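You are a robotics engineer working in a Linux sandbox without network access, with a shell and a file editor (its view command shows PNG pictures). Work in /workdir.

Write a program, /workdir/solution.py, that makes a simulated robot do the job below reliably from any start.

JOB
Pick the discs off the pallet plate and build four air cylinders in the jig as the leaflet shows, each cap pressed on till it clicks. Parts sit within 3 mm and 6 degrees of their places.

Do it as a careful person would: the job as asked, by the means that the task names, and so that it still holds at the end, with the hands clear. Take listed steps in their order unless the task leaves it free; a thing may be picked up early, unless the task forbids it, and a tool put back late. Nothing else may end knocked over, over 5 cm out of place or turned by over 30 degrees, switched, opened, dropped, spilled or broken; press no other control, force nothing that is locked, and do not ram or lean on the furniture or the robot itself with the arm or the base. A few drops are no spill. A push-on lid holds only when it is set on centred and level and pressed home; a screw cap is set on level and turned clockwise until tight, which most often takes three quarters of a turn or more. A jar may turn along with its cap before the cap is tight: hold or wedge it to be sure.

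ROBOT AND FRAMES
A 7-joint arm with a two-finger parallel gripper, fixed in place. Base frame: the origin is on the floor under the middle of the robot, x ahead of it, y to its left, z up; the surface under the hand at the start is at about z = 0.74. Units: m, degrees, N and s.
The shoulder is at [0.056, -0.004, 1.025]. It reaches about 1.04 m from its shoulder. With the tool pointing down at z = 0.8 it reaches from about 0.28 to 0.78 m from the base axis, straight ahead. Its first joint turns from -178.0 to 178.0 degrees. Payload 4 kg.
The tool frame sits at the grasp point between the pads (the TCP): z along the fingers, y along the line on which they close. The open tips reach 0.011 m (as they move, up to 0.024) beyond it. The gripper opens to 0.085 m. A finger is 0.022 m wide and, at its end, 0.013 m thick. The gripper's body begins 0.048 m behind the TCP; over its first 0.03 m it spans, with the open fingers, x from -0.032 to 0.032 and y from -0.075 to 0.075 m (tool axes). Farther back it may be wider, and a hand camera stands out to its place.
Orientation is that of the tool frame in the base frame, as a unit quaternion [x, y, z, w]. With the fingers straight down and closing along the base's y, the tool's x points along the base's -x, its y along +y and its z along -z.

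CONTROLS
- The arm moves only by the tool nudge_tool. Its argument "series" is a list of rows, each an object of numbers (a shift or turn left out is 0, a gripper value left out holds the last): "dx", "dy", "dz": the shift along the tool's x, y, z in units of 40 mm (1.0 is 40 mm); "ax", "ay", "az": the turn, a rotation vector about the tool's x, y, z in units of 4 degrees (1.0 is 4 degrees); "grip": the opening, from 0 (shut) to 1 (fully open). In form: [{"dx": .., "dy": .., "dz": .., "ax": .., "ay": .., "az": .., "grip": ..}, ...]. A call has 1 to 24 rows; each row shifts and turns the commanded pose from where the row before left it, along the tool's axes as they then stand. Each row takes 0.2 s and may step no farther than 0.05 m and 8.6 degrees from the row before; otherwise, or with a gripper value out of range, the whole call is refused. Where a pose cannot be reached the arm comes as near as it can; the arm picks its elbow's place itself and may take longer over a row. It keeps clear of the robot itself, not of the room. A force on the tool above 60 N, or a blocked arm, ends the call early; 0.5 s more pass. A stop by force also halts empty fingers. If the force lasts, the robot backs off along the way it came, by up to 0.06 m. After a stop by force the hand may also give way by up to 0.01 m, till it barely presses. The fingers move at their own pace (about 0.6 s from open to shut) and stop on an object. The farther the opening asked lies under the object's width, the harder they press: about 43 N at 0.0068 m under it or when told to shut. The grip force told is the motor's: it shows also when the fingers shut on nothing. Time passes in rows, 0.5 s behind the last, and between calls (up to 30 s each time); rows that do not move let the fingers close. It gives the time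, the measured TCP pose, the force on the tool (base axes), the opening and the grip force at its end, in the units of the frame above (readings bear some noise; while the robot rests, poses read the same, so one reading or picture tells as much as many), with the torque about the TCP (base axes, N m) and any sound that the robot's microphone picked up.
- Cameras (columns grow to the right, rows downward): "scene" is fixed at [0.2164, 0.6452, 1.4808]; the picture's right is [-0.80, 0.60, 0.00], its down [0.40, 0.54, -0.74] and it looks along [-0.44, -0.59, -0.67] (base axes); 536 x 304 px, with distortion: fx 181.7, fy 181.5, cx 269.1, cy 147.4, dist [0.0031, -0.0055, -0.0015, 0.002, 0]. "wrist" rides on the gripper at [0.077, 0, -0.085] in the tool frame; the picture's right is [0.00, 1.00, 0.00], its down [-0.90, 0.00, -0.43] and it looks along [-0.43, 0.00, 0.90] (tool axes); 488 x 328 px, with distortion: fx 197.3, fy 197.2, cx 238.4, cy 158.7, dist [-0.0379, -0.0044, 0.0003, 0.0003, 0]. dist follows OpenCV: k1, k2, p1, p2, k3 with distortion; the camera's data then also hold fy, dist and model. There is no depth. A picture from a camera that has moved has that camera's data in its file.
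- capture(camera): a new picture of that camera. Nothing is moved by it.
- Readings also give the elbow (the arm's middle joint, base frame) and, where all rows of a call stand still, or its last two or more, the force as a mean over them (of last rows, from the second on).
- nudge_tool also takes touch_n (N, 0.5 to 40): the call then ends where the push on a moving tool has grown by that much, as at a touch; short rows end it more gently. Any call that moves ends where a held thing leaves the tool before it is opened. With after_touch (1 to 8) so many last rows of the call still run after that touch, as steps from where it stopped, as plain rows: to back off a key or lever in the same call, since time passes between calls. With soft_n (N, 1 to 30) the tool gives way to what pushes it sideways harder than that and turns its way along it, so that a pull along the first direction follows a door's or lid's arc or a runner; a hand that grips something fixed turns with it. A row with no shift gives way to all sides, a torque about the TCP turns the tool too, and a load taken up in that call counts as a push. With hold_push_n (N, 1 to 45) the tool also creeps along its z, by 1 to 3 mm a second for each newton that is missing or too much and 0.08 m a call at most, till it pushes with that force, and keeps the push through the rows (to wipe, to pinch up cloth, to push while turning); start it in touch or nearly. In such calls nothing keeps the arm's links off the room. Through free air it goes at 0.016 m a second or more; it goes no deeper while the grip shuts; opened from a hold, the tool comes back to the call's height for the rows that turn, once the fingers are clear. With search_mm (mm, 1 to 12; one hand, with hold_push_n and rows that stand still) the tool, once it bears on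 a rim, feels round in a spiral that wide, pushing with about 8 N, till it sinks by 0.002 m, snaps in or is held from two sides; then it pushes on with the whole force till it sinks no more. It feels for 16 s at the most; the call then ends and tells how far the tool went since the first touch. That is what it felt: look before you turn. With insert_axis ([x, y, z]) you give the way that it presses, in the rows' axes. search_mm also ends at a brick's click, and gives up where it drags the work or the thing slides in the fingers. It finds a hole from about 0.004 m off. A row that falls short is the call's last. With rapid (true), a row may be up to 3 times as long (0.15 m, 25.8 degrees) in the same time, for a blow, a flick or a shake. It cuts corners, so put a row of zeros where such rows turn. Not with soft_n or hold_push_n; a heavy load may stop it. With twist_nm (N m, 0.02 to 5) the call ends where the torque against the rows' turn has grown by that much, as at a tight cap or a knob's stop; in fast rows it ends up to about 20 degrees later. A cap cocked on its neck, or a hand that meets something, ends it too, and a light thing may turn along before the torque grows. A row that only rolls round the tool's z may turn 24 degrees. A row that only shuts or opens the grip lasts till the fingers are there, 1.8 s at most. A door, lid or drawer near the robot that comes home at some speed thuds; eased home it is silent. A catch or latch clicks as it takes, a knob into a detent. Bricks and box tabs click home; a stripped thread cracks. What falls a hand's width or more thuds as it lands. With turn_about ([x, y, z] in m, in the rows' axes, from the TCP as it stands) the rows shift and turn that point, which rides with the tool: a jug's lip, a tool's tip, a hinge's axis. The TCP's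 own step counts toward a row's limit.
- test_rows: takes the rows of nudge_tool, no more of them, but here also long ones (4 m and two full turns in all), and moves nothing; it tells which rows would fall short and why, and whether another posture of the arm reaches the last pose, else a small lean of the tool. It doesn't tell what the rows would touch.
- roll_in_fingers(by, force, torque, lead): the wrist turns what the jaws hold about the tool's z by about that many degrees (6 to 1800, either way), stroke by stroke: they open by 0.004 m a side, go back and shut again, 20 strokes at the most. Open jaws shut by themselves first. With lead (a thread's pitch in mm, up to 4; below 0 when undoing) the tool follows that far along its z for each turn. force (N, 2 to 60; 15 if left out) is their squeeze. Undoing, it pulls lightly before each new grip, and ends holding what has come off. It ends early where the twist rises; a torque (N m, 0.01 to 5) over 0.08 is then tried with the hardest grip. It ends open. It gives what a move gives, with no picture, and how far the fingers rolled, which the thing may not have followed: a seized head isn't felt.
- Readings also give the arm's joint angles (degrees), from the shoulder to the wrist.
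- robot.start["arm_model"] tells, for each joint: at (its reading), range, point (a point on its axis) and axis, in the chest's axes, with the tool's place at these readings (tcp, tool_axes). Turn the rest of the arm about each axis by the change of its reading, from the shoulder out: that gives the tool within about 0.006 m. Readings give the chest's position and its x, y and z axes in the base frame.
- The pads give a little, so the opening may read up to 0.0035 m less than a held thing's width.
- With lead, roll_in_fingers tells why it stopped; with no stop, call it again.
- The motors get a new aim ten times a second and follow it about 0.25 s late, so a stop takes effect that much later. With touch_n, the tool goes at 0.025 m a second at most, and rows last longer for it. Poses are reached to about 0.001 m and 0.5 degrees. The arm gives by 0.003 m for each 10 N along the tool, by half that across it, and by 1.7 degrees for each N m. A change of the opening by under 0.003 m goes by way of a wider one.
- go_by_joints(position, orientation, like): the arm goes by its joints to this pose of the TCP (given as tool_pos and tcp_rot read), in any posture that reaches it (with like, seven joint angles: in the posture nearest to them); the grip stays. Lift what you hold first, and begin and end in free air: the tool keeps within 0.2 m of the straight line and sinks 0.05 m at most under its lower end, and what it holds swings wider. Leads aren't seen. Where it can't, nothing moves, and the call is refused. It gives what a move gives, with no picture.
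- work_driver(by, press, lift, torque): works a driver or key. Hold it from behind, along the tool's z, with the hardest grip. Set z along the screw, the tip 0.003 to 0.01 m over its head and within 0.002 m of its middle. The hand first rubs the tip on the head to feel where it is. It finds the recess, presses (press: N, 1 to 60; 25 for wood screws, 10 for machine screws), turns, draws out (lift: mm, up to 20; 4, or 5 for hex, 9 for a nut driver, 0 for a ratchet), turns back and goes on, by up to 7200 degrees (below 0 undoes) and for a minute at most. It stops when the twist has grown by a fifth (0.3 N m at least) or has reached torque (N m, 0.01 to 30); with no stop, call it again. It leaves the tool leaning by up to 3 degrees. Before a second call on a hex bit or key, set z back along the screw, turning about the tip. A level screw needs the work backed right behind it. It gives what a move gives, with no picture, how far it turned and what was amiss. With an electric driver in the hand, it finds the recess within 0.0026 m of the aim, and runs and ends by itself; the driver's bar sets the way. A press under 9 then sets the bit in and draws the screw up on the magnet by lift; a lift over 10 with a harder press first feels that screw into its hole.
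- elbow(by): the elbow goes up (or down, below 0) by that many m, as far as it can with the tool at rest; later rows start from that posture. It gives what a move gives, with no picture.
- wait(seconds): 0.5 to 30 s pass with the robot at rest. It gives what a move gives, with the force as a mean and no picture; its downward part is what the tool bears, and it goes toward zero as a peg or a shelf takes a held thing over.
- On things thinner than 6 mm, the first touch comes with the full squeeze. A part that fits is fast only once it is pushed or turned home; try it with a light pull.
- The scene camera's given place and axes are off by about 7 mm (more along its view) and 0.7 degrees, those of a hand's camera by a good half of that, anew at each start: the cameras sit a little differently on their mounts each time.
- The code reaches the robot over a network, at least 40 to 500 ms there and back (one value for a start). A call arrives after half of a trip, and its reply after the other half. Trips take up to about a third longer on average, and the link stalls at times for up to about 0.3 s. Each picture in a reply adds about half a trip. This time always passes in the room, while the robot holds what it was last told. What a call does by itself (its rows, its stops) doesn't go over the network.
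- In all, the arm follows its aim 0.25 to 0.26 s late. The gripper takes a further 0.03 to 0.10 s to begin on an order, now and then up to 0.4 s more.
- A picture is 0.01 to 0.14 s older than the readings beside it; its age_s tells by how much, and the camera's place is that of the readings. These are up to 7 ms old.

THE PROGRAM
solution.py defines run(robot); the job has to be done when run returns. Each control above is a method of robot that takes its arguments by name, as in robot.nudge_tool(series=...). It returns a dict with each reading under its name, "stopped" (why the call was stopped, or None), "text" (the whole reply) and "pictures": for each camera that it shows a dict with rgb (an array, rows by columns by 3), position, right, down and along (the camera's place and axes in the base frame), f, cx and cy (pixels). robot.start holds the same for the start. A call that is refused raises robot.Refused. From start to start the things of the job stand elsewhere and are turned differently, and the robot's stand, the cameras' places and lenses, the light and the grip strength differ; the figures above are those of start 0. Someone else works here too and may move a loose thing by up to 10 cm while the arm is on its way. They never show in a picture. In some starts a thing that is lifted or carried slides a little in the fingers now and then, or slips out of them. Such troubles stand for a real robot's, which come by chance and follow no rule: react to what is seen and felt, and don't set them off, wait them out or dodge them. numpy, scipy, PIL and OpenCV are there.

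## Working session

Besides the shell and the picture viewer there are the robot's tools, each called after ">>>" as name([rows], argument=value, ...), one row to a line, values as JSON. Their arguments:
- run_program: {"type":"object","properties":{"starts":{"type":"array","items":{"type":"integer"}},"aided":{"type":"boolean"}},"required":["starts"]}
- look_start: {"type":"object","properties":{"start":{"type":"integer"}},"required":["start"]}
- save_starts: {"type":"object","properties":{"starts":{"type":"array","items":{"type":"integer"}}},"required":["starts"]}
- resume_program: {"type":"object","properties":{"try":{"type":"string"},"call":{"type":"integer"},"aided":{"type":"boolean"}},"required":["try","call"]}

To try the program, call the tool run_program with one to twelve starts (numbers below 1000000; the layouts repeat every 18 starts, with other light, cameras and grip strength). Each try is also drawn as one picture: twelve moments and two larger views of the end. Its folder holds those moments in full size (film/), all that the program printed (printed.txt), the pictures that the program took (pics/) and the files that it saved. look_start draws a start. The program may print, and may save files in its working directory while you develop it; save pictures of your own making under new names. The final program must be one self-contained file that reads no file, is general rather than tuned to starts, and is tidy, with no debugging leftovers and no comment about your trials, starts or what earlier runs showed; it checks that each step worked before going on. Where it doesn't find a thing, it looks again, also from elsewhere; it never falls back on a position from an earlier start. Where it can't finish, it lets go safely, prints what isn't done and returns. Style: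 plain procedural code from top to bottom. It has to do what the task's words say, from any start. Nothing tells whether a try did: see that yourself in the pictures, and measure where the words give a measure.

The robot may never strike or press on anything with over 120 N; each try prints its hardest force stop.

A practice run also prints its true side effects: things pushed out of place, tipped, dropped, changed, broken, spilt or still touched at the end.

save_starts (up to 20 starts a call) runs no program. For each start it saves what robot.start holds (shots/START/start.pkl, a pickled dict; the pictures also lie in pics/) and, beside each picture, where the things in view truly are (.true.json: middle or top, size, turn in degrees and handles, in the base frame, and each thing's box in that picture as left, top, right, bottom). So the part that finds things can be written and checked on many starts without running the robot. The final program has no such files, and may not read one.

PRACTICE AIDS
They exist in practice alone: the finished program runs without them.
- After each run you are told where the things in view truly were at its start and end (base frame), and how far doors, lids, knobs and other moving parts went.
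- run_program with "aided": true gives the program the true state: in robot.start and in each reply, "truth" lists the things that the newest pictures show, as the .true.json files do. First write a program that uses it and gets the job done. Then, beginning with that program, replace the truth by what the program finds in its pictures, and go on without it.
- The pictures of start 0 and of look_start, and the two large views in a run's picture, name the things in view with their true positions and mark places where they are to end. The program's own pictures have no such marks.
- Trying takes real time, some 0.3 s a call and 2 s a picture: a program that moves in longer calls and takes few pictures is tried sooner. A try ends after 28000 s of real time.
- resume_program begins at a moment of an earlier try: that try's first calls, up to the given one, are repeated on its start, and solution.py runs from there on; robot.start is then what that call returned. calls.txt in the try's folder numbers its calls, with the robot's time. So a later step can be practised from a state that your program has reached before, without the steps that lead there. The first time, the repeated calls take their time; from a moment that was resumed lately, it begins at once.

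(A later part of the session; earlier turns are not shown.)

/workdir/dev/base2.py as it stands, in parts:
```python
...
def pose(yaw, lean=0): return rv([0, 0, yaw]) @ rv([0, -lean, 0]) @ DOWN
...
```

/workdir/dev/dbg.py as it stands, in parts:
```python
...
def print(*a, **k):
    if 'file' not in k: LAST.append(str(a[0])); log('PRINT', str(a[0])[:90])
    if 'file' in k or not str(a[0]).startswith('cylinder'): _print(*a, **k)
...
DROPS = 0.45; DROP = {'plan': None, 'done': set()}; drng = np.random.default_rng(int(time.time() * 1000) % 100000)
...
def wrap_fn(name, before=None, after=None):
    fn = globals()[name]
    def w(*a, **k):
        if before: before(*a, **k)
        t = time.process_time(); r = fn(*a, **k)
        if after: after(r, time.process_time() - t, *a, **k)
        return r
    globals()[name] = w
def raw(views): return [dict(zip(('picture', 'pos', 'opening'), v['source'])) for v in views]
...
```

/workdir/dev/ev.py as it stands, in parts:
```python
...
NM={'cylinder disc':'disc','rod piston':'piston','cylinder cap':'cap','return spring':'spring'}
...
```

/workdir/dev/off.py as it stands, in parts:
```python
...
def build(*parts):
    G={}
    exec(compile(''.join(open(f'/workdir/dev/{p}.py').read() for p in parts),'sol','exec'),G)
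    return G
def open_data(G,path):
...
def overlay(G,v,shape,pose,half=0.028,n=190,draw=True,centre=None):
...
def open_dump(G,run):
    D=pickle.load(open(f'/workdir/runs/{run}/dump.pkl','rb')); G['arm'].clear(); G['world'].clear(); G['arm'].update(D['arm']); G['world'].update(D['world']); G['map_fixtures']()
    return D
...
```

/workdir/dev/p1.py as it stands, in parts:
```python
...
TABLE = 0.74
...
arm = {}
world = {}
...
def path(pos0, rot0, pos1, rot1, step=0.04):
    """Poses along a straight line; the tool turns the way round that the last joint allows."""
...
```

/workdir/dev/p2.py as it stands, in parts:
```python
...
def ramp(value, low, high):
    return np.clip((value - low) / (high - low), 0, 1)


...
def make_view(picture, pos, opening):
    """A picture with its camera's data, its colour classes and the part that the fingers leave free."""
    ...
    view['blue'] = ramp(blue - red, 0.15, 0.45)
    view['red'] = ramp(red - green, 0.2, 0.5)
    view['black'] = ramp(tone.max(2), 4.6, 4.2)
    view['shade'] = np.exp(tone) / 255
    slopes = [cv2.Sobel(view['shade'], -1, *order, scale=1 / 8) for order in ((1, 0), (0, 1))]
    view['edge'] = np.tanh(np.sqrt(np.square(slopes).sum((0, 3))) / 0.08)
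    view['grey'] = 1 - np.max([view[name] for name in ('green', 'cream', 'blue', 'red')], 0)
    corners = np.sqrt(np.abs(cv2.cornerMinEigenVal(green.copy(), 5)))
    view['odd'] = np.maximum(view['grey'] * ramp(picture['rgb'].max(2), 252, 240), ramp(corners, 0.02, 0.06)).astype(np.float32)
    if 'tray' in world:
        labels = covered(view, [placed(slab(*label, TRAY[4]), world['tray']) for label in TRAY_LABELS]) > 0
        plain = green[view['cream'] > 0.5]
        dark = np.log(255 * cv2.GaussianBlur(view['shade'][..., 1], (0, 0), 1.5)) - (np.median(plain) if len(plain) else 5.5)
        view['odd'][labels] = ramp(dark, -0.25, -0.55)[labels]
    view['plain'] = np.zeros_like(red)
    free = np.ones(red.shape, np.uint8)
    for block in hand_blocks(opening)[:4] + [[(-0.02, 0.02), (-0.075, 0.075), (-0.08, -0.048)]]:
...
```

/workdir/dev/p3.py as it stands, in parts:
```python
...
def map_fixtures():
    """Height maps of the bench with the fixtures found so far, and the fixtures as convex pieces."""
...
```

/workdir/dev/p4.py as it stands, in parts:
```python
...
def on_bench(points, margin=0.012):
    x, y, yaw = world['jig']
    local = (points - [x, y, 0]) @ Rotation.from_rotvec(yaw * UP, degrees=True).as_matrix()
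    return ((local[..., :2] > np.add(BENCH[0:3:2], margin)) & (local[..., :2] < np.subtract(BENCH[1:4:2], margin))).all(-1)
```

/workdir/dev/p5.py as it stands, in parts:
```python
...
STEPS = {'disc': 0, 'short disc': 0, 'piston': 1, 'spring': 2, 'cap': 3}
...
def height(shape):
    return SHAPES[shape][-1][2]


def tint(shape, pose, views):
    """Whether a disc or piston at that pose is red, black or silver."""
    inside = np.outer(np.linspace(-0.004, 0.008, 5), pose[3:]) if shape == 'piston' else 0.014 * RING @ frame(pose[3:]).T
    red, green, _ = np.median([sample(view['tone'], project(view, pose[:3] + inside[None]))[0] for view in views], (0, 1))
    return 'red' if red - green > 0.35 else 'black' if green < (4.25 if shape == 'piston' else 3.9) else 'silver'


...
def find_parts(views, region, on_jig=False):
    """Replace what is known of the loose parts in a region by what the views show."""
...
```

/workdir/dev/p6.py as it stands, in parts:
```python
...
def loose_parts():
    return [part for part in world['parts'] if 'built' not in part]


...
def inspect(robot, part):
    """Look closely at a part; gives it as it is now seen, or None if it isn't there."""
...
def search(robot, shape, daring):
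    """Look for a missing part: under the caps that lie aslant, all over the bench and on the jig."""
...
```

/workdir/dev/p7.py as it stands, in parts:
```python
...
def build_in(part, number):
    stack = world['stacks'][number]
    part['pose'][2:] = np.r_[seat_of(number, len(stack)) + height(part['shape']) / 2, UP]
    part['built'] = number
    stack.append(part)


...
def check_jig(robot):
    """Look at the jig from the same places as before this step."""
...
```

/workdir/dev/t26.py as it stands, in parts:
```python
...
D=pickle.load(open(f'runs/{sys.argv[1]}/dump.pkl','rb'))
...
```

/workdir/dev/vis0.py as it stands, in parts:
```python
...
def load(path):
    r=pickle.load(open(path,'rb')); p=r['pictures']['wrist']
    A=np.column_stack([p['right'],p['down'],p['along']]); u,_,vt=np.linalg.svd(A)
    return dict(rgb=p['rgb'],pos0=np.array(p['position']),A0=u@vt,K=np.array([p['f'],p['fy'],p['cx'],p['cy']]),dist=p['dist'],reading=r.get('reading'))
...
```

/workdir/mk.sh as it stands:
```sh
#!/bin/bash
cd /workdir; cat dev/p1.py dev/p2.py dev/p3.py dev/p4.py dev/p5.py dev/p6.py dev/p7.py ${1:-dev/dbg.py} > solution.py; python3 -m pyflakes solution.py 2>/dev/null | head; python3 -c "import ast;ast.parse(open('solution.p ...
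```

```bash
cd /workdir && sleep 45; cut -c1-330 v/old_s.txt; python3 - <<'E'
def sub(f,a,b):
    s=open(f).read(); assert s.count(a)==1,(f,a,s.count(a)); open(f,'w').write(s.replace(a,b))
sub('/workdir/dev/p2.py',"ramp(picture['rgb'].max(2), 252, 240)","ramp(picture['rgb'].max(2).astype(np.float32), 252, 240)")
E
(timeout 500 python3 dev/t17.py 0 20 s > v/new_s.txt 2>&1 &); timeout 500 python3 dev/t17.py 0 20 c > v/new_c.txt 2>&1; sleep 30; echo; cut -c1-330 v/new_s.txt v/new_c.txt
```

```text
start30 22s rD 63 0.6 | rD 61 0.7 | bS 55 0.5 | sD 37 0.6 | bC 47 1.5 | bC 47 1.1 | bC 46 0.6T8:10 | bC 46 0.8 | bP 51/82 1.6 | sS 45/80 1.6 | sS 43/86 1.6 | sS 36/84 1.2 | bP 33/80 0.7 | sP 28/66 0.9 | sS 27/82 1.6T90:90 | !sS 24/69 (-50,-170)T0 | !sS 22/73 (-38,-342)T90
start31 20s rD 69 0.7 | rD 62 0.7 | bS 51 0.5 | sD 27 0.9 | bC 46 1.0 | bC 45 0.9 | bC 42 0.8T46:43 | bC 38 1.3T6:0 | bP 46/73 0.9 | sS 45/83 1.3 | bP 43/70 0.7 | sS 43/87 1.2 | sP 42/72 0.8 | sS 40/85 1.1 | sS 36/84 2.8T35:55 | sP 27/52 1.1 | !sS 25/57 (-68,-95)T20
start32 16s rD 59 0.7 | rD 54 1.2 | bS 53 0.4 | sD 28 0.6 | bC 43 2.6T0:9 | bC 43 0.5 | bC 39 8.4T19:167 | bC 32 1.6T4:0 | bP 46/81 0.9 | bP 44/75 0.6 | sS 42/82 1.2 | sS 40/80 0.7 | sS 40/82 1.5 | sS 39/81 1.1 | sP 37/49 1.3 | sP 30/30 0.7T0:0 | !sS 30/70 (154,-362)T31
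start35 18s rD 60 0.5 | bS 58 0.1 | rD 57 0.9 | sD 29 0.7 | bC 47 0.4 | bC 43 2.2T8:0 | bC 43 1.1 | bC 42 0.7 | bP 48/81 0.8 | sP 45/66 0.6 | sS 44/84 1.1 | sS 42/78 1.1 | bP 40/77 0.6 | sS 31/87 0.9 | sS 29/82 2.4T90:0 | sP 22/62 0.8 | !sS 20/56 (-51,-309)T20
start38 15s rD 60 0.6 | rD 55 1.3 | bS 52 0.7 | sD 36 1.3 | bC 48 0.1 | bC 48 0.6 | bC 47 0.5 | bC 45 0.9 | bP 42/80 0.8 | bP 42/74 1.2 | sS 41/83 1.1 | sS 41/83 0.7 | sS 41/81 1.2 | sP 38/68 0.6 | sS 35/80 0.9T90:90 | sP 26/54 1.2T0:3
start40 24s rD 64 0.8 | bS 55 1.0 | rD 52 0.9 | sD 35 0.6 | bC 46 1.2 | bC 45 0.8 | bC 45 0.8 | bC 42 0.8T50:48 | bP 50/85 0.6 | sS 46/82 0.5 | bP 44/73 0.9 | sS 40/83 0.6 | sS 40/82 1.1 | sS 40/77 1.1 | sP 31/51 0.9 | !sP 27/33 (-17,324)T94 | sP 27/57 0.8T26:20 | !sS 21/59 (114,-285)T4
start42 20s rD 63 0.8 | bS 58 0.7 | rD 56 0.9 | sD 38 1.0 | bC 49 0.5T24:22 | bC 48 0.2 | bC 47 0.5 | bC 40 0.5T46:45 | bP 50/86 0.6 | bP 46/74 0.6 | sS 45/85 0.6 | sS 44/87 2.6 | sS 41/79 0.7 | sS 39/84 1.3 | !bP 39/39 (361,293)T72 | sP 36/68 1.0 | sP 33/50 1.5 | !sP 20/57 (197,295)T28
start44 16s rD 68 0.8 | rD 57 0.7 | bS 48 0.8 | sD 24 1.9 | bC 53 0.5 | bC 47 0.9 | bC 45 0.2 | bC 45 0.4T14:10 | bP 48/82 1.0 | bP 48/80 1.0 | sP 47/62 1.3 | sS 39/83 1.0 | sS 39/87 2.2 | sS 39/84 1.0 | sS 38/86 1.6 | sP 30/39 0.7
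start47 20s rD 61 1.2 | rD 57 1.1 | bS 51 0.9 | sD 30 0.8 | bC 46 1.0 | bC 45 0.8T42:41 | bC 44 0.3 | bC 44 0.6 | bP 48/83 1.5 | bP 46/81 0.8 | sS 45/86 1.1 | sS 45/83 0.8 | sS 45/87 2.7 | sS 40/86 2.9 | sP 32/35 1.0 | sP 26/57 1.1

start30 27s rD 63 0.6 | rD 61 0.7 | bS 55 0.5 | sD 37 0.6 | bC 47 1.5 | bC 47 1.1 | bC 46 0.6T8:10 | bC 46 0.8 | bP 51/90 1.6 | sS 45/80 1.5 | sS 44/87 1.5 | bP 37/90 0.7 | sS 36/84 1.2 | sP 29/82 0.9 | sS 27/85 1.4T90:90 | !sS 24/70 (-50,-170)T0 | !sS 24/89 (-40,-340)T58
start31 19s rD 69 0.7 | rD 62 0.7 | bS 51 0.4 | sD 27 1.3 | bC 46 1.0 | bC 45 1.0 | bC 42 0.9T46:43 | bC 38 1.3T6:0 | sS 47/85 1.3 | bP 46/89 1.0 | sP 45/81 0.8 | bP 43/89 1.1 | sS 43/87 1.3 | sS 42/86 1.1 | sS 36/88 2.7T35:54 | !sS 29/62 (-69,-94)T26 | sP 28/77 1.0
start32 24s rD 59 0.7 | rD 54 1.2 | bS 53 0.4 | sD 28 0.6 | bC 43 2.6T0:10 | bC 43 0.5 | bC 34 4.4T19:0 | bC 32 1.6T4:0 | bP 46/90 0.9 | bP 46/90 0.6 | sS 45/85 1.4 | sS 44/84 1.0 | sP 42/90 0.7 | sS 41/84 1.2 | sS 40/80 0.7 | sP 39/89 1.5 | !sS 23/57 (154,-362)T32
start35 18s rD 60 0.5 | bS 58 0.2 | rD 57 1.0 | sD 29 0.7 | bC 47 0.3 | bC 43 2.3T8:0 | bC 43 1.0 | bC 42 0.6 | bP 50/90 0.9 | sP 49/85 0.7 | sS 45/87 1.1 | sS 42/78 1.6 | bP 41/90 0.5 | sS 31/87 0.9 | sS 30/86 2.3T90:0 | sP 27/87 0.9 | !sS 22/59 (-51,-310)T19
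start38 15s rD 60 0.7 | rD 55 1.3 | bS 52 0.6 | sD 36 1.3 | bC 48 0.3 | bC 48 0.5 | bC 47 0.5 | bC 45 1.0 | bP 43/90 1.0 | bP 43/90 1.2 | sS 41/84 1.1 | sP 41/90 0.6 | sS 40/83 1.2 | sS 40/84 0.7 | sS 35/85 1.0T90:90 | sP 29/83 0.7
start40 15s rD 64 0.7 | bS 55 1.0 | rD 52 0.9 | sD 35 0.6 | bC 46 1.0 | bC 45 0.8 | bC 45 0.9 | bC 42 0.7T50:48 | bP 50/90 0.6 | sS 46/83 0.5 | bP 44/89 0.7 | sS 41/83 1.1 | sS 41/84 0.5 | sS 40/77 1.2 | sP 34/87 0.9 | !sP 32/36 (-16,317)T8 | sP 32/87 0.6T26:21
start42 19s rD 63 0.8 | bS 58 0.7 | rD 56 0.9 | sD 38 1.0 | bC 49 0.5T24:22 | bC 48 0.3 | bC 47 0.5 | bC 40 0.5T46:45 | bP 51/89 0.8 | bP 47/89 0.6 | sS 46/85 0.6 | sS 43/87 2.1 | sS 41/79 0.7 | sP 40/89 1.4 | sS 39/85 1.3 | sP 37/84 0.8
start44 16s rD 68 0.9 | rD 57 0.7 | bS 48 0.8 | sD 24 1.9 | bC 53 0.5 | bC 47 1.0 | bC 45 0.3 | bC 35 3.3T14:0 | sP 50/79 1.2 | bP 49/90 0.9 | bP 47/90 1.0 | sS 41/85 0.7 | sS 40/83 1.0 | sP 39/90 0.6 | sS 39/87 2.2 | sS 39/87 1.6
start47 21s rD 61 1.3 | rD 57 1.1 | bS 51 0.9 | sD 30 0.7 | bC 46 0.8 | bC 45 0.8T42:41 | bC 44 0.2 | bC 44 0.5 | bP 50/90 1.4 | bP 47/90 0.7 | sS 46/87 1.0 | sS 45/84 0.8 | sS 45/87 2.7 | sS 40/87 2.7 | sP 38/90 1.1 | sP 30/85 1.3
start30 23s sS 39/84 0.7 | bS 45 0.4 | rD 52 0.8 | rD 50 1.1 | sD 25 0.7 | sS 43/81 0.9 | sS 26/86 0.8T90:90 | sS 32/83 0.5 | sP 34/78 0.6 | sP 29/90 1.0T33:29 | bP 37/90 0.7 | bP 42/89 0.8
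start31 16s bP 33/89 0.9 | sS 39/82 0.7 | bS 45 0.6 | rD 49 0.9 | rD 54 0.8 | sD 28 0.7 | sP 32/71 0.5 | sS 38/76 0.5 | sP 42/86 0.6 | bP 33/89 0.8 | sS 31/87 0.6T35:37 | sS 39/69 0.8
start32 16s sS 33/83 1.0 | sS 36/85 0.7 | sS 36/87 0.9 | sP 37/86 0.5 | bP 35/87 0.8 | bP 39/90 0.7 | sS 36/80 0.7 | !sP 26/30 (-13,-137)T37
start35 19s bS 44 0.6 | rD 54 0.6 | rD 52 0.7 | sD 20 0.8 | sS 41/82 0.6 | bP 31/89 0.5 | sS 28/78 0.5 | sS 33/80 0.7 | sP 32/90 0.8 | sS 24/82 0.7T90:90 | MISS rod piston |  | sP 33/90 0.9
start38 18s sS 33/87 0.7 | bP 36/90 0.8 | sS 36/82 0.9 | sP 26/85 0.6 | sS 33/75 0.5 | sP 35/88 0.8 | !sD 43/50 (-14,-388)T71 | sS 24/86 1.0T90:90 | bP 34/90 0.8 | bS 39 0.3 | rD 46 0.9 | rD 42 1.0 | sD 27 0.9
start40 14s bS 41 0.7 | rD 53 0.7 | rD 53 0.8 | sD 20 0.7 | bP 35/89 0.6 | sS 32/86 0.7 | sS 40/79 0.7 | sP 33/85 1.0 | sS 35/85 0.8 | sS 25/78 0.5 | sP 22/89 0.2T26:25 | bP 33/88 0.6
start42 15s bS 44 0.8 | rD 51 0.7 | rD 52 0.6 | sD 24 0.5 | MISS rod piston |  | sS 37/86 1.1 | bP 47/89 0.5 | sS 36/82 0.9 | sS 38/81 0.7 | sP 37/89 0.6 | sS 37/76 0.6 | bP 40/86 0.7
start44 17s sS 31/75 0.6 | sP 39/90 0.8 | sP 35/90 0.9 | sS 34/85 0.6 | sS 39/83 0.9 | sS 33/84 1.2 | bP 41/90 1.0 | bP 34/89 0.5 | rD 48 0.5 | bS 41 0.1 | sD 28 0.7 | rD 49 0.6
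start47 11s bS 47 0.4 | rD 51 0.6 | rD 47 1.0 | sD 28 0.5 | sP 31/90 0.6 | sS 35/86 0.7 | MISS rod piston |  | sS 29/82 0.9 | sP 32/79 0.7 | bP 36/89 0.9 | sS 36/83 0.8 | sS 34/82 0.9
```

```bash
cd /workdir && cat > dev/t31.py <<'E'
exec(open('/workdir/dev/off.py').read())
import cv2
G=build('p1','p2','p3','p4','p5'); globals().update(G)
cache=pickle.load(open('dev/cache.pkl','rb')); rows=[]
for p in [k for k in cache if k[14:16] in('35','42','47')]:
    d=open_data(G,p); arm['mount_error']=cache[p][0]; world.update(cache[p][1]); map_fixtures(); J=world['jig']
    for c in d['close']:
        if 'piston' not in c['truth']['name']: continue
        V=[make_view(*v['source']) for v in c['views']]; P=np.array(c['truth']['centre']); world['parts']=[]; world['disc_lost']=False
        find_parts(V,(P[:2]-0.06,P[:2]+0.06))
        if not any('piston' in q['shape'] and np.linalg.norm(q['pose'][:2]-P[:2])<0.01 for q in world['parts']):
            print(p,len(V),P[:2]-J[:2],[(q['shape'],q['pose'][:3]-P,q['likeness']) for q in world['parts']])
            rows.append(np.hstack([overlay(G,v,'cap',np.r_[P,0,0,1],0.07,220,False) for v in (V*4)[:4]]))
cv2.imwrite('v/a.png',np.vstack(rows)[...,::-1])
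E
python3 dev/t31.py
```

```text
runs/014_start35/data.pkl 3 [-0.1381 -0.2125] []
runs/014_start42/data.pkl 3 [ 0.1524 -0.0948] [('cap', array([-0.0573,  0.0582, -0.0053]), np.float64(0.5050309646557612))]
runs/014_start47/data.pkl 3 [ 0.0683 -0.207 ] [('piston', array([0.0296, 0.0037, 0.0005]), np.float64(0.42095564681778974))]
```

View /workdir/v/a.png

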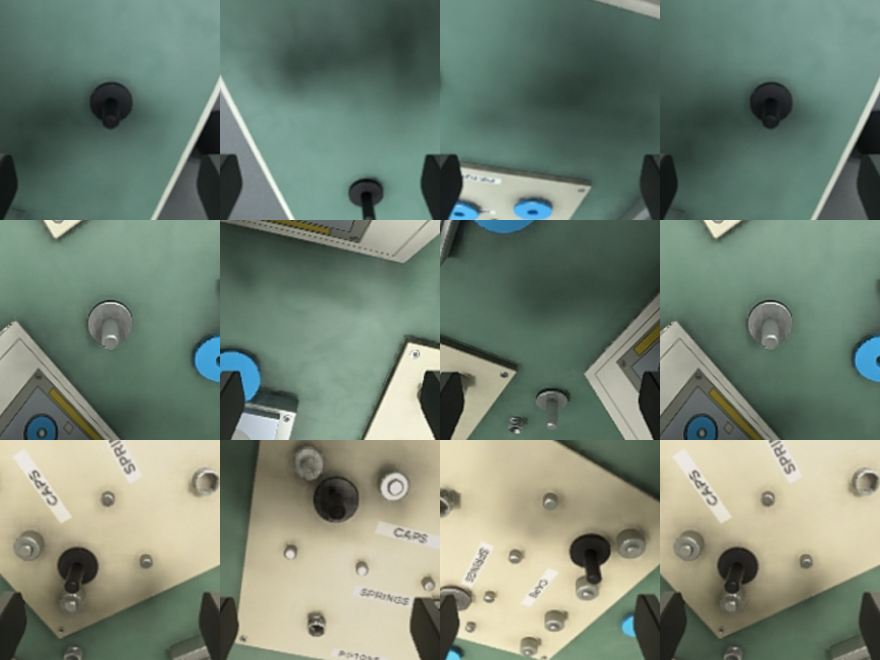

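```bash
cd /workdir && (timeout 570 sh -c 'python3 dev/ev.py 022_start26 130-600; for r in 021_start27 021_start34 020_start27; do echo $r; python3 dev/ev.py $r; done' > v/e1.txt 2>&1 &) ; timeout 570 sh -c 'python3 dev/ev.py 022_start24 380-500; for r in 019_start27 019_start34 020_start34 017_start48 018_start21 018_start50; do echo $r; python3 dev/ev.py $r; done' > v/e2.txt 2>&1; cut -c1-230 v/e1.txt; echo; cut -c1-230 v/e2.txt
```

```text
148 f 3 !sDI[9,310,59] T0 L0.19/0.00 | !sPI[-84,309,21] T37 L0.25/0.91 | MISS disc[-88,310,12] T0
258 f 15 !sPI[410,-546,21] T48 L0.23/0.38 | !sDI[2,324,62] T0 L0.20/0.00 | rDI[9,191,61] T0 L0.60/0.00 e5.2 T0 | !sPI[-30,82,43] T42 L0.24/0.36 | !sPI[72,81,16] T0 L0.20/0.49 | MISS disc[-44,343,12] T0
278 f 2 !sSP[-54,331,9] T31 L0.40/0.78 | !sPI[-42,345,20] T27 L0.22/0.91
358 f 15 !sPI[410,-546,21] T48 L0.23/0.38 | !sPI[217,289,16] T0 L0.22/0.32 | !sPI[212,-119,19] T18 L0.21/0.35 | !sPI[92,160,21] T41 L0.21/0.46
370 c 3 !sPI[85,-87,12] T102 L0.21/0.55
444 f 14 !sPI[410,-546,21] T48 L0.23/0.38 | bCA[139,61,4] T0 L0.40/0.00 e3.8 T14 | !sPI[215,-114,16] T0 L0.22/0.35
529 f 15 !sPI[410,-546,21] T48 L0.23/0.38 | !sPI[414,357,21] T46 L0.22/0.47 | !sDI[407,-96,21] T29 L0.28/0.67
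541 c 3 !sDI[-26,73,61] T88 L0.41/0.53
571 f 3 !sPI[-32,95,37] T88 L0.21/0.35 | !sDI[-13,-136,22] T81 L0.38/0.65 | MISS piston[-20,-124,15] T0 | MISS spring[-80,-162,5] T0
021_start27
60 f 17 !sSP[152,-365,8] T90 L0.23/0.69 | !sPI[-72,-378,27] T14 L0.19/0.31
021_start34
168 f 3 !sSP[128,-149,9] T67 L0.23/0.75
020_start27
60 f 17 !sSP[152,-364,8] T90 L0.22/0.67

441 c 3 !sPI[-31,42,61] T23 L0.20/0.55
494 f 3 !sPI[-39,96,12] T119 L0.19/0.31
019_start27
60 f 17 !sSP[153,-364,8] T90 L0.21/0.66
109 c 3 !sPI[-40,46,62] T30 L0.35/0.37
019_start34
020_start34
017_start48
62 f 17 !sSP[-41,-335,9] T77 L0.30/0.91 | !sSP[-51,-168,6] T0 L0.24/0.67 | MISS piston[-54,-342,20] T33
270 f 15 !sSP[-51,-170,9] T71 L0.28/0.63 | !sSP[-40,-339,9] T68 L0.28/0.89 | !sSP[127,-144,8] T90 L0.27/0.87 | MISS piston[-54,-342,20] T33
280 c 3 !sPI[-76,88,20] T25 L0.23/0.36
415 f 3 sSP[127,-144,8] T90 L0.27/0.85 e4.7 T90
510 f 3 sSP[-39,-193,14] T0 L0.29/0.82 e3.6 T32
018_start21
62 f 17 !sSP[218,338,9] T34 L0.30/0.64
116 f 3 !sSP[-41,-366,9] T31 L0.25/0.65
018_start50
62 f 17 bCA[152,-384,4] T0 L0.37/0.00 e4.5 T19 | !sPI[146,-367,21] T48 L0.22/0.63 | !sPI[205,-122,20] T23 L0.21/0.31 | !sPI[-73,71,21] T28 L0.21/0.38
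74 c 3 !sPI[-66,70,43] T32 L0.19/0.32
```

```bash
cd /workdir && cat dev/t26.py dev/t24.py; python3 dev/t26.py 022_start24 420-442 | cut -c1-200; python3 - <<'E'
import sys; sys.path.insert(0,'/workdir/dev')
from off import *
G=build('p1','p2','p3','p4','p5','p6','p7'); D=open_dump(G,'022_start24')
print(G['placed'](G['POCKETS'],G['world']['jig']))
for it in D['dump']:
    if it['call'] in(441,453,864): print(it['call'],[(t['centre'],t['tilt'],t['foot_top_z']) for t in it['truth'] if 'disc' in t['name']],[p['pose'][:3] for p in it['parts'] if 'built' in p])
print(it['truth'][0])
E
```

```text
import sys,pickle,numpy as np
D=pickle.load(open(f'runs/{sys.argv[1]}/dump.pkl','rb'))
for a in sys.argv[2:]:
    i,j=map(int,a.split('-'))
    for k in range(i-1,j):
        n,a,r=D['calls'][k]
        print(k+1,n,len(a.get('series',[])),a.get('touch_n',''),np.round(np.array(r['tool_pos'] or 0)*1e3,1).tolist(),r['ft_force'],r['grip_width'],(r['stopped'] or '')[:40],r['time_s'])
    print()
import sys,pickle,numpy as np
np.set_printoptions(suppress=True,linewidth=170,precision=4)
for run in sys.argv[1:]:
    D=pickle.load(open(f'runs/{run}/dump.pkl','rb'))
    ch=[d for d in D['dump'] if d['kind']=='check']
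    print(run)
    for t in ch[-1]['truth']:
        if t['name'].split()[-1] in('disc','cap','piston','spring'): print('  ',t['name'],t['centre'],t['size'],t.get('tilt'),t.get('foot_top_z'))
420 capture 0  0.0 None None  None
421 nudge_tool 1  [564.4, 326.0, 858.1] [-0.3, -0.4, -0.3] 0.0544  835.1
422 nudge_tool 1  [560.0, 333.5, 845.4] [-0.3, -0.6, -0.6] 0.0544  836.1
423 nudge_tool 10 3 [560.3, 333.6, 819.3] [0.3, 0.0, 0.2] 0.0544  838.8
424 nudge_tool 1  [560.5, 333.6, 819.5] [-0.3, -0.8, 0.1] 0.0401  840.4
425 nudge_tool 3  [560.4, 333.9, 839.8] [-0.3, 0.3, 0.4] 0.0401  841.8
426 nudge_tool 5  [569.9, 155.0, 835.9] [-0.5, -0.3, -0.7] 0.0401  843.6
427 nudge_tool 5  [586.6, -18.7, 834.8] [-0.2, 0.5, -0.4] 0.0401  845.3
428 nudge_tool 1  [586.9, -20.2, 811.1] [-0.3, 0.2, -0.8] 0.0401  846.2
429 nudge_tool 13 3 [586.3, -19.4, 795.4] [0.9, 0.0, -0.7] 0.0401 stopped in row 11: the force on the tool 849.1
430 nudge_tool 1  [586.0, -19.7, 795.4] [1.3, -0.1, 0.2] 0.0527  850.2
431 nudge_tool 3  [586.3, -19.6, 826.5] [0.0, 0.5, -0.3] 0.0527  851.5
432 nudge_tool 1  [586.2, -20.6, 826.0] [-0.6, 1.3, -0.1] 0.0848  852.7
433 nudge_tool 2  [546.4, 20.8, 841.7] [-0.3, -0.8, 0.5] 0.0848  854.0
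434 wait 0  [546.7, 20.6, 841.5] [-0.5, -0.9, -0.5] 0.0848  855.2
435 capture 0  0.0 None None  None
436 nudge_tool 13  [556.2, 17.2, 842.7] [0.0, 0.2, -0.5] 0.0848  859.0
437 wait 0  [556.1, 17.0, 842.7] [0.1, 0.3, -0.2] 0.0848  860.2
438 capture 0  0.0 None None  None
439 nudge_tool 13  [550.5, 11.4, 842.5] [-0.7, 0.7, 0.3] 0.0848  864.0
440 wait 0  [550.6, 11.3, 842.5] [0.6, 0.1, -0.7] 0.0848  865.2
441 capture 0  0.0 None None  None
442 nudge_tool 1  [550.5, 11.3, 842.5] [-0.2, -0.6, -1.3] 0.0848  871.5

[[ 0.5123  0.0581  0.762 ]
 [ 0.5114 -0.0179  0.762 ]
 [ 0.5883  0.0572  0.762 ]
 [ 0.5874 -0.0188  0.762 ]]
441 [([0.588, -0.019, 0.771], 10, [0.755, 0.788]), ([0.46, 0.18, 0.751], 0, [0.74, 0.762]), ([0.587, 0.057, 0.768], 0, [0.756, 0.781]), ([0.512, 0.059, 0.768], 0, [0.756, 0.781])] [array([0.5122, 0.0587, 0.7685]), array([0.5868, 0.0563, 0.7685]), array([ 0.588 , -0.0184,  0.7685])]
453 [([0.588, -0.019, 0.771], 10, [0.755, 0.788]), ([0.46, 0.18, 0.751], 0, [0.74, 0.762]), ([0.587, 0.057, 0.768], 0, [0.756, 0.781]), ([0.512, 0.059, 0.768], 0, [0.756, 0.781])] [array([0.5123, 0.0588, 0.7685]), array([0.5875, 0.0562, 0.7685]), array([ 0.588 , -0.0185,  0.7685])]
864 [([0.588, -0.019, 0.771], 10, [0.755, 0.788]), ([0.46, 0.18, 0.751], 0, [0.74, 0.762]), ([0.587, 0.057, 0.768], 0, [0.756, 0.781]), ([0.512, 0.059, 0.768], 0, [0.756, 0.781])] [array([0.5123, 0.0587, 0.7685]), array([0.5875, 0.0566, 0.7685]), array([ 0.5881, -0.0183,  0.7685])]
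{'name': 'cylinder disc', 'centre': [0.588, -0.019, 0.771], 'size': [0.04, 0.04, 0.025], 'yaw': -121.0, 'tilt': 10, 'foot_top_z': [0.755, 0.788]}
```

```bash
cd /workdir; grep -h "search:" runs/*/log.txt runs/*/printed.txt | cut -c1-400 | head -8; grep -h "ot [0-9]" runs/*/log.txt | grep -o "[0-9][a-z][a-z]\*\? [0-9.-]*/[0-9.-]* [a-z] [0-9]ot [^]]*]" | head -30
```

```text
  83     search: time_s: 159.5 | tool_pos: [0.4612, 0.0089, 0.7978] | tcp_rot: [0.883, -0.47, 0.003, 0.002] | ft_force: [2.2, -6.4, 8.0] | mean force: [-0.29, 0.06, 7.79] | torque: [-0.1, 0.02, 0.0] | grip_width: 0.0393 | grip_force: 36.9 | joint angles: [9.8, 34.0, 11.8, 114.5, -11.5, 32.4, -46.4] | elbow: [0.2943, 0.0346, 1.3745] | joints allow a turn about the tool's z of: [180.0, -300.0] | the
  87     search: time_s: 179.1 | tool_pos: [0.4592, 0.0078, 0.7983] | tcp_rot: [0.899, -0.437, 0.02, -0.009] | ft_force: [10.7, -3.6, 8.4] | mean force: [0.82, -0.13, 7.51] | torque: [-0.12, -0.25, 0.11] | grip_width: 0.0393 | grip_force: 37.2 | joint angles: [8.3, 32.7, 10.1, 117.3, -11.3, 28.4, -42.0] | elbow: [0.2868, 0.0285, 1.3775] | joints allow a turn about the tool's z of: [190.0, -290.0] 
  91     search: time_s: 198.7 | tool_pos: [0.4597, 0.0067, 0.7982] | tcp_rot: [0.914, -0.406, 0.019, -0.018] | ft_force: [1.9, -3.5, 8.9] | mean force: [0.54, -0.12, 7.6] | torque: [-0.24, 0.04, 0.01] | grip_width: 0.0393 | grip_force: 36.7 | joint angles: [5.8, 32.5, 7.9, 117.6, -11.3, 27.7, -37.2] | elbow: [0.2843, 0.0144, 1.3777] | joints allow a turn about the tool's z of: [190.0, -290.0] | t
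  95     search: time_s: 218.3 | tool_pos: [0.4595, 0.0078, 0.7982] | tcp_rot: [0.925, -0.378, 0.011, -0.026] | ft_force: [-0.2, -1.6, 7.7] | mean force: [0.85, -0.67, 7.62] | torque: [-0.11, 0.15, 0.03] | grip_width: 0.0393 | grip_force: 38.0 | joint angles: [3.4, 32.8, 5.8, 116.9, -11.3, 28.7, -33.1] | elbow: [0.288, 0.0107, 1.378] | joints allow a turn about the tool's z of: [190.0, -280.0] | t
4di 0.48/0.97 r 4ot 0.53/4.15 [-0.0, 0.0, 0.001]
```

```bash
cd /workdir && cat > dev/sub.py <<'E'
def sub(f,a,b):
    f='/workdir/dev/'+f+'.py'; s=open(f).read(); assert s.count(a)==1,(f,a,s.count(a)); open(f,'w').write(s.replace(a,b))
E
python3 - <<'E'
import sys; sys.path.insert(0,'dev')
from sub import sub
sub('p5',"return sum(STEPS[part['shape']] == 0 for part in parts) < 4","return sum(STEPS[part['shape']] == 0 and (part['likeness'] > 0.23 or 'built' in part) for part in parts) < 4")
sub('p5',"if share > 0.5], 0.25)","if share > 0.66], 0.25)")
sub('p5',"""        candidates.append({**piston, 'colour': tint('piston', piston['pose'], close), 'share': share})
""","""        piston['likeness'] += (share - 0.75) / 4
        candidates.append({**piston, 'colour': tint('piston', piston['pose'], close), 'share': share})
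""")
sub('p7',"if step == 0 or arm['pos'][2] - origin[2] < entry - 0.004:","if arm['pos'][2] - origin[2] < entry - 0.003:")
sub('p7',"""    if step == 0 and part['pose'][2] > end + height(shape) / 2 + 0.003:
        check_jig(robot)
    else:
        build_in(part, number)
""","""    build_in(part, number)
""")
sub('p7',"if better < value + 0.05 or (abs(other[5]) > 0.98 and np.linalg.norm(other[:3] - pose[:3]) < 0.004):",
 "alike = abs(other[5]) > 0.98 and np.linalg.norm(other[:3] - pose[:3]) < 0.004\n        if better < value + 0.02 or (step > 0 and (better < value + 0.05 or alike)):")
sub('p6',"""    alike = [other for other in loose_parts() if (other['shape'], other['colour']) == (part['shape'], part['colour'])
             and np.linalg.norm(other['pose'][:2] - centre[:2]) < 0.04]
""","""    near = [other for other in loose_parts() if np.linalg.norm(other['pose'][:2] - centre[:2]) < 0.04]
    for other in near:
        other['inspected'] = True
    alike = [other for other in near if (other['shape'], other['colour']) == (part['shape'], part['colour'])]
""")
sub('p6',"""    \"\"\"Look for a missing part: under the caps that lie aslant, all over the bench and on the jig.\"\"\"
""","""    \"\"\"Look for a missing part: among the unclear ones, all over the bench and jig, under caps that lie aslant.\"\"\"
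    unclear = [part for part in loose_parts() if part['colour'] == 'silver' and part['likeness'] < 0.32
               and 'inspected' not in part]
    if unclear and STEPS[shape] < 3 and not world['searches']:
        unclear[-1]['inspected'] = True
        inspect(robot, unclear[-1])
        return
""")
sub('p7',"for _ in range(20):","for _ in range(24):")
E
(timeout 570 sh -c 'python3 dev/ev.py 022_start26 130-600 v | grep -E "DI|!|MISS"; python3 dev/ev.py 017_start48' > v/e1.txt 2>&1 &) ; timeout 570 sh -c 'python3 dev/ev.py 022_start24 380-550 v; python3 dev/t17.py 0 20 s' > v/e2.txt 2>&1; sleep 60; python3 - <<'E'
import re
for f in ('v/e1.txt','v/e2.txt'):
    for l in open(f):
        p=l.strip().split(' | '); h=p[0].split()[:2]
        print(*h,' | '.join(x for x in p if re.search(r'sDI|bSH|!|MISS|sP \d\d/\d\d [\d.]+T',x))[:250])
E
```

```text
139 f 139 f 3 sDI[-89,310,13] T0 L0.38/0.79 e0.6 T0
148 f !sDI[9,310,59] T0 L0.19/0.00 | sDI[-88,310,13] T0 L0.40/0.83 e0.6 T0
165 f sDI[-88,308,13] T0 L0.41/0.68 e2.1 T0
178 f 178 f 3 sDI[-44,343,13] T0 L0.36/0.85 e0.5 T0
187 f sDI[-44,343,13] T0 L0.38/0.82 e0.5 T0
198 f 198 f 3 sDI[-44,343,13] T0 L0.36/0.83 e0.6 T0
209 f 209 f 3 sDI[-44,343,13] T0 L0.36/0.73 e0.6 T0
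258 f 258 f 15 !sPI[410,-546,21] T48 L0.23/0.38 | !sDI[2,324,62] T0 L0.20/0.00 | sDI[-44,343,13] T0 L0.53/0.82 e0.7 T0 | !sDI[403,528,22] T34 L0.27/0.74 | !sSP[116,69,6] T0 L0.48/0.87 | !sSP[216,-225,6] T0 L0.42/0.84
278 f 278 f 2 !sSP[-54,331,9] T31 L0.40/0.78 | !sPI[-42,345,20] T25 L0.26/0.91
287 f 287 f 3 sDI[-44,342,13] T0 L0.41/0.85 e1.5 T0
299 f 299 f 3 sDI[-44,343,13] T0 L0.36/0.83 e0.5 T0
309 f 309 f 3 sDI[-44,343,13] T0 L0.38/0.73 e0.5 T0
358 f 358 f 15 !sPI[410,-546,21] T48 L0.23/0.38 | sDI[-44,343,13] T0 L0.54/0.85 e0.5 T0 | !sDI[407,-103,21] T30 L0.32/0.69 | !sSP[116,69,6] T0 L0.43/0.86 | !sSP[215,-225,6] T0 L0.39/0.85 | !sSP[86,-81,8] T82 L0.19/0.58
370 c 370 c 3 !sPI[85,-87,12] T102 L0.21/0.55
384 f 384 f 3 sDI[-44,343,13] T0 L0.36/0.83 e0.7 T0
394 f 394 f 3 sDI[-44,343,13] T0 L0.38/0.74 e0.6 T0
444 f 444 f 14 !sPI[410,-546,21] T48 L0.23/0.38 | sDI[-44,343,13] T0 L0.41/0.83 e0.9 T0 | !sSP[116,69,6] T0 L0.42/0.87 | !bPI[403,315,14] T92 L0.27/0.46
469 f 469 f 3 sDI[-44,343,13] T0 L0.35/0.83 e0.7 T0
479 f 479 f 3 sDI[-44,343,13] T0 L0.39/0.76 e0.5 T0
529 f 529 f 15 !sPI[410,-546,21] T48 L0.23/0.38 | !sPI[417,317,21] T47 L0.35/0.37 | !sPI[414,357,21] T46 L0.22/0.47 | sDI[-45,343,13] T0 L0.54/0.83 e0.7 T0 | !sDI[406,-95,21] T30 L0.28/0.67 | !sSP[216,-226,6] T0 L0.41/0.87 | !sSP[115,70,6] T0 L0.41/0.88
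549 f 
571 f 571 f 3 !sPI[-32,95,37] T88 L0.21/0.35 | MISS spring[-80,-162,5] T0
582 c 
596 c 
62 f 62 f 17 !sSP[-41,-335,9] T77 L0.30/0.91 | !sSP[-51,-168,6] T0 L0.24/0.67 | MISS piston[-54,-342,20] T33
270 f !sSP[-51,-170,9] T71 L0.28/0.63 | !sSP[127,-144,8] T90 L0.27/0.87
280 c 280 c 3 !sPI[-76,88,20] T25 L0.23/0.36
415 f 
510 f 
386 f 386 f 3 bSH[-90,161,11] T0 L0.38/0.80 e0.3 T0
395 f bSH[-90,160,11] T0 L0.45/0.81 e0.2 T0
402 f 402 f 2 sDI[71,312,59] T0 L0.25/0.00 e1.4 T0
420 f 
464 f 464 f 3 bSH[-90,160,11] T0 L0.38/0.79 e0.2 T0
475 f bSH[-90,160,11] T0 L0.44/0.82 e0.2 T0
485 f 485 f 3 bSH[-90,161,11] T0 L0.38/0.79 e0.3 T0
494 f bSH[-90,160,11] T0 L0.47/0.82 e0.1 T0
547 f bSH[-90,161,11] T0 L0.55/0.81 e1.1 T0 | !sDI[405,469,19] T23 L0.27/0.69 | !sSP[-4,-309,14] T0 L0.52/0.86 | !sSP[190,-229,6] T0 L0.45/0.87 | !sSP[34,-402,6] T0 L0.42/0.82 | !sSP[-98,-376,6] T0 L0.42/0.85 | !sSP[194,290,9] T71 L0.27/0.63 | !sPI[90,-12,
start30 17s sP 26/89 7.9T33:0 | !sS 24/70 (-50,-170)T0
start31 16s !sS 29/62 (-69,-94)T30
start32 20s !sS 31/73 (154,-363)T31
start35 16s !sS 22/60 (-51,-310)T19
start38 14s 
start40 14s sP 35/87 0.6T26:21
start42 19s !sS 24/57 (193,291)T61
start44 20s 
start47 19s 
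```

```bash
cd /workdir && python3 - <<'E'
import sys; sys.path.insert(0,'dev')
from sub import sub
sub('p5',"on_bench(part['pose'][:3]) and","on_bench(part['pose'][:3], 0.022) and")
sub('dbg',"DUMP.append(dict(kind='find', call","DUMP.append(dict(kind='find', step=world.get('step', 0), disc_lost=world['disc_lost'], call")
sub('dbg',"""    DUMP.append(dict(kind='check', step=world['step'], before=raw(world['before']), call=len(CALLS), views=raw(views), parts=[dict(p) for p in world['parts']], truth=list(TRUTH)))
""","")
sub('dbg',"wrap_fn('check_jig', None, after_check)","""wrap_fn('check_jig', None, after_check)
wrap_fn('read_jig', lambda views: DUMP.append(dict(kind='check', step=world['step'], disc_lost=world['disc_lost'], before=raw(world['before']), call=len(CALLS), views=raw(views), parts=[{**p, 'pose': p['pose'].copy()} for p in world['parts']], truth=list(TRUTH))))""")
sub('dbg',"""(p['pose'][:2] < high).all()))
""","""(p['pose'][:2] < high).all() and (len(views) < 6 or p['likeness'] < 0.3 or p['pose'][5] < 0.99)), *['MISS %s %s T%d' % (NM[t['name']], np.rint((np.array(t['centre']) - [*world['jig'][:2], TABLE]) * 1000).astype(int).tolist(), t['tilt']) for t in TRUTH if t['name'] in NM and (t['centre'][:2] > low + 0.015).all() and (t['centre'][:2] < high - 0.015).all() and not any(NM[t['name']] in p['shape'] and np.linalg.norm(t['centre'] - p['pose'][:3]) < 0.008 for p in world['parts'])])
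""")
sub('dbg',"low, high = region\n","low, high = np.array(region)\n")
sub('dbg',"CAP = 1300","CAP = 1200")
sub('dbg',"PULL = True","PULL = False")
sub('dbg',"drng.random() < DROPS:","drng.random() < DROPS[world['step']]:")
sub('dbg',"DROPS = 0.45;","DROPS = (0.15, 0.6, 0.5, 0.5);")
E
./mk.sh
```

```text
(no output)
```

>>> run_program(starts=[62,49], aided=true)

```text
start 62: the program ran to its end; ended at 1959 s after 1209 calls; force stops 0; side effects: none; picture: runs/023_start62/film.png
truly, at the start (base frame, m): cylinder disc middle [0.659, 0.283, 0.798], turned -90.0 degrees; rod piston middle [0.927, -0.375, 0.755], turned -129.0 degrees; cylinder disc middle [0.721, 0.157, 0.797], turned -90.0 degrees; rod piston middle [0.629, -0.154, 0.755], turned 92.0 degrees; cylinder disc middle [0.721, 0.283, 0.798], turned -90.0 degrees; rod piston middle [0.734, -0.143, 0.755], turned 7.0 degrees; return spring middle [0.569, -0.192, 0.745], turned -74.0 degrees; cylinder disc middle [0.659, 0.157, 0.798], turned -90.0 degrees; rod piston middle [0.494, -0.039, 0.755], turned -152.0 degrees; return spring middle [0.865, -0.255, 0.745], turned 137.0 degrees; cylinder cap middle [0.772, -0.035, 0.744], turned 84.0 degrees; cylinder cap middle [0.729, -0.22, 0.752], turned 172.0 degrees; cylinder cap middle [0.787, 0.032, 0.747], turned 69.0 degrees; cylinder cap middle [0.612, -0.314, 0.752], turned 166.0 degrees
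truly, at the end (base frame, m): cylinder disc middle [0.611, 0.007, 0.768], turned -136.0 degrees; rod piston middle [0.612, 0.007, 0.776], turned -47.0 degrees; cylinder disc middle [0.611, -0.068, 0.767], turned -84.0 degrees; cylinder disc middle [0.688, 0.007, 0.768], turned -58.0 degrees; rod piston middle [0.611, -0.068, 0.776], turned -1.0 degrees; cylinder disc middle [0.687, -0.067, 0.768], turned -105.0 degrees; cylinder cap middle [0.57, 0.241, 0.744], turned 81.0 degrees; cylinder cap middle [0.54, -0.42, 0.744], turned 169.0 degrees; cylinder cap middle [0.611, 0.007, 0.781], turned 60.0 degrees; cylinder cap middle [0.611, -0.068, 0.781], turned 171.0 degrees; pallet plate middle [0.69, 0.22, 0.767], turned 0.0 degrees; leaflet middle [0.948, 0.053, 0.873], turned -90.0 degrees
CRASH line 118, in act
    return note(getattr(robot, control)(**arguments))
                ~~~~~~~~~~~~~~~~~~~~~~~^^^^^^^^^^^^^
  File "solution.py", line 1466, in call
    if len(CALLS) > CAP: raise RuntimeError('call cap')
                         ^^^^^^^^^^^^^^^^^^^^^^^^^^^^^^
RuntimeError: call cap

start 49: the program ran to its end; ended at 2274 s after 1205 calls; force stops 0; side effects: none; picture: runs/023_start49/film.png
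truly, at the start (base frame, m): cylinder disc middle [0.609, 0.383, 0.798], turned -90.0 degrees; rod piston middle [0.733, 0.058, 0.755], turned -91.0 degrees; cylinder disc middle [0.671, 0.257, 0.797], turned -90.0 degrees; rod piston middle [0.46, -0.264, 0.755], turned 39.0 degrees; cylinder disc middle [0.671, 0.383, 0.798], turned -90.0 degrees; rod piston middle [0.641, -0.14, 0.763], turned 180.0 degrees; cylinder disc middle [0.609, 0.257, 0.798], turned -90.0 degrees; rod piston middle [0.701, -0.053, 0.755], turned 147.0 degrees; return spring middle [0.708, -0.361, 0.745], turned 32.0 degrees; cylinder cap middle [0.764, 0.159, 0.744], turned -129.0 degrees; cylinder cap middle [0.512, -0.021, 0.754], turned 147.0 degrees; cylinder cap middle [0.8, -0.257, 0.744], turned 95.0 degrees; cylinder cap middle [0.636, -0.221, 0.753], turned -64.0 degrees; pallet plate middle [0.64, 0.32, 0.767], turned 0.0 degrees
truly, at the end (base frame, m): cylinder disc middle [0.562, 0.109, 0.768], turned -90.0 degrees; rod piston middle [0.563, 0.109, 0.776], turned -91.0 degrees; return spring middle [0.764, -0.112, 0.749], turned 28.0 degrees; cylinder disc middle [0.561, 0.031, 0.767], turned 54.0 degrees; rod piston middle [0.561, 0.031, 0.776], turned 30.0 degrees; return spring middle [0.784, 0.066, 0.745], turned -26.0 degrees; cylinder disc middle [0.637, 0.108, 0.768], turned -164.0 degrees; rod piston middle [0.637, 0.109, 0.776], turned 169.0 degrees; cylinder disc middle [0.638, 0.032, 0.768], turned -80.0 degrees; rod piston middle [0.639, 0.032, 0.776], turned 145.0 degrees; cylinder cap middle [0.764, 0.159, 0.744], turned -129.0 degrees; cylinder cap middle [0.512, -0.021, 0.754], turned 147.0 degrees; cylinder cap middle [0.8, -0.257, 0.744], turned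 95.0 degrees; cylinder cap middle [0.636, -0.221, 0.753], turned -64.0 degrees; pallet plate middle [0.64, 0.32, 0.767], turned 0.0 degrees; leaflet middle [0.914, 0.07, 0.873], turned -90.0 degrees
CRASH line 118, in act
    return note(getattr(robot, control)(**arguments))
                ~~~~~~~~~~~~~~~~~~~~~~~^^^^^^^^^^^^^
  File "solution.py", line 1466, in call
    if len(CALLS) > CAP: raise RuntimeError('call cap')
                         ^^^^^^^^^^^^^^^^^^^^^^^^^^^^^^
RuntimeError: call cap
```

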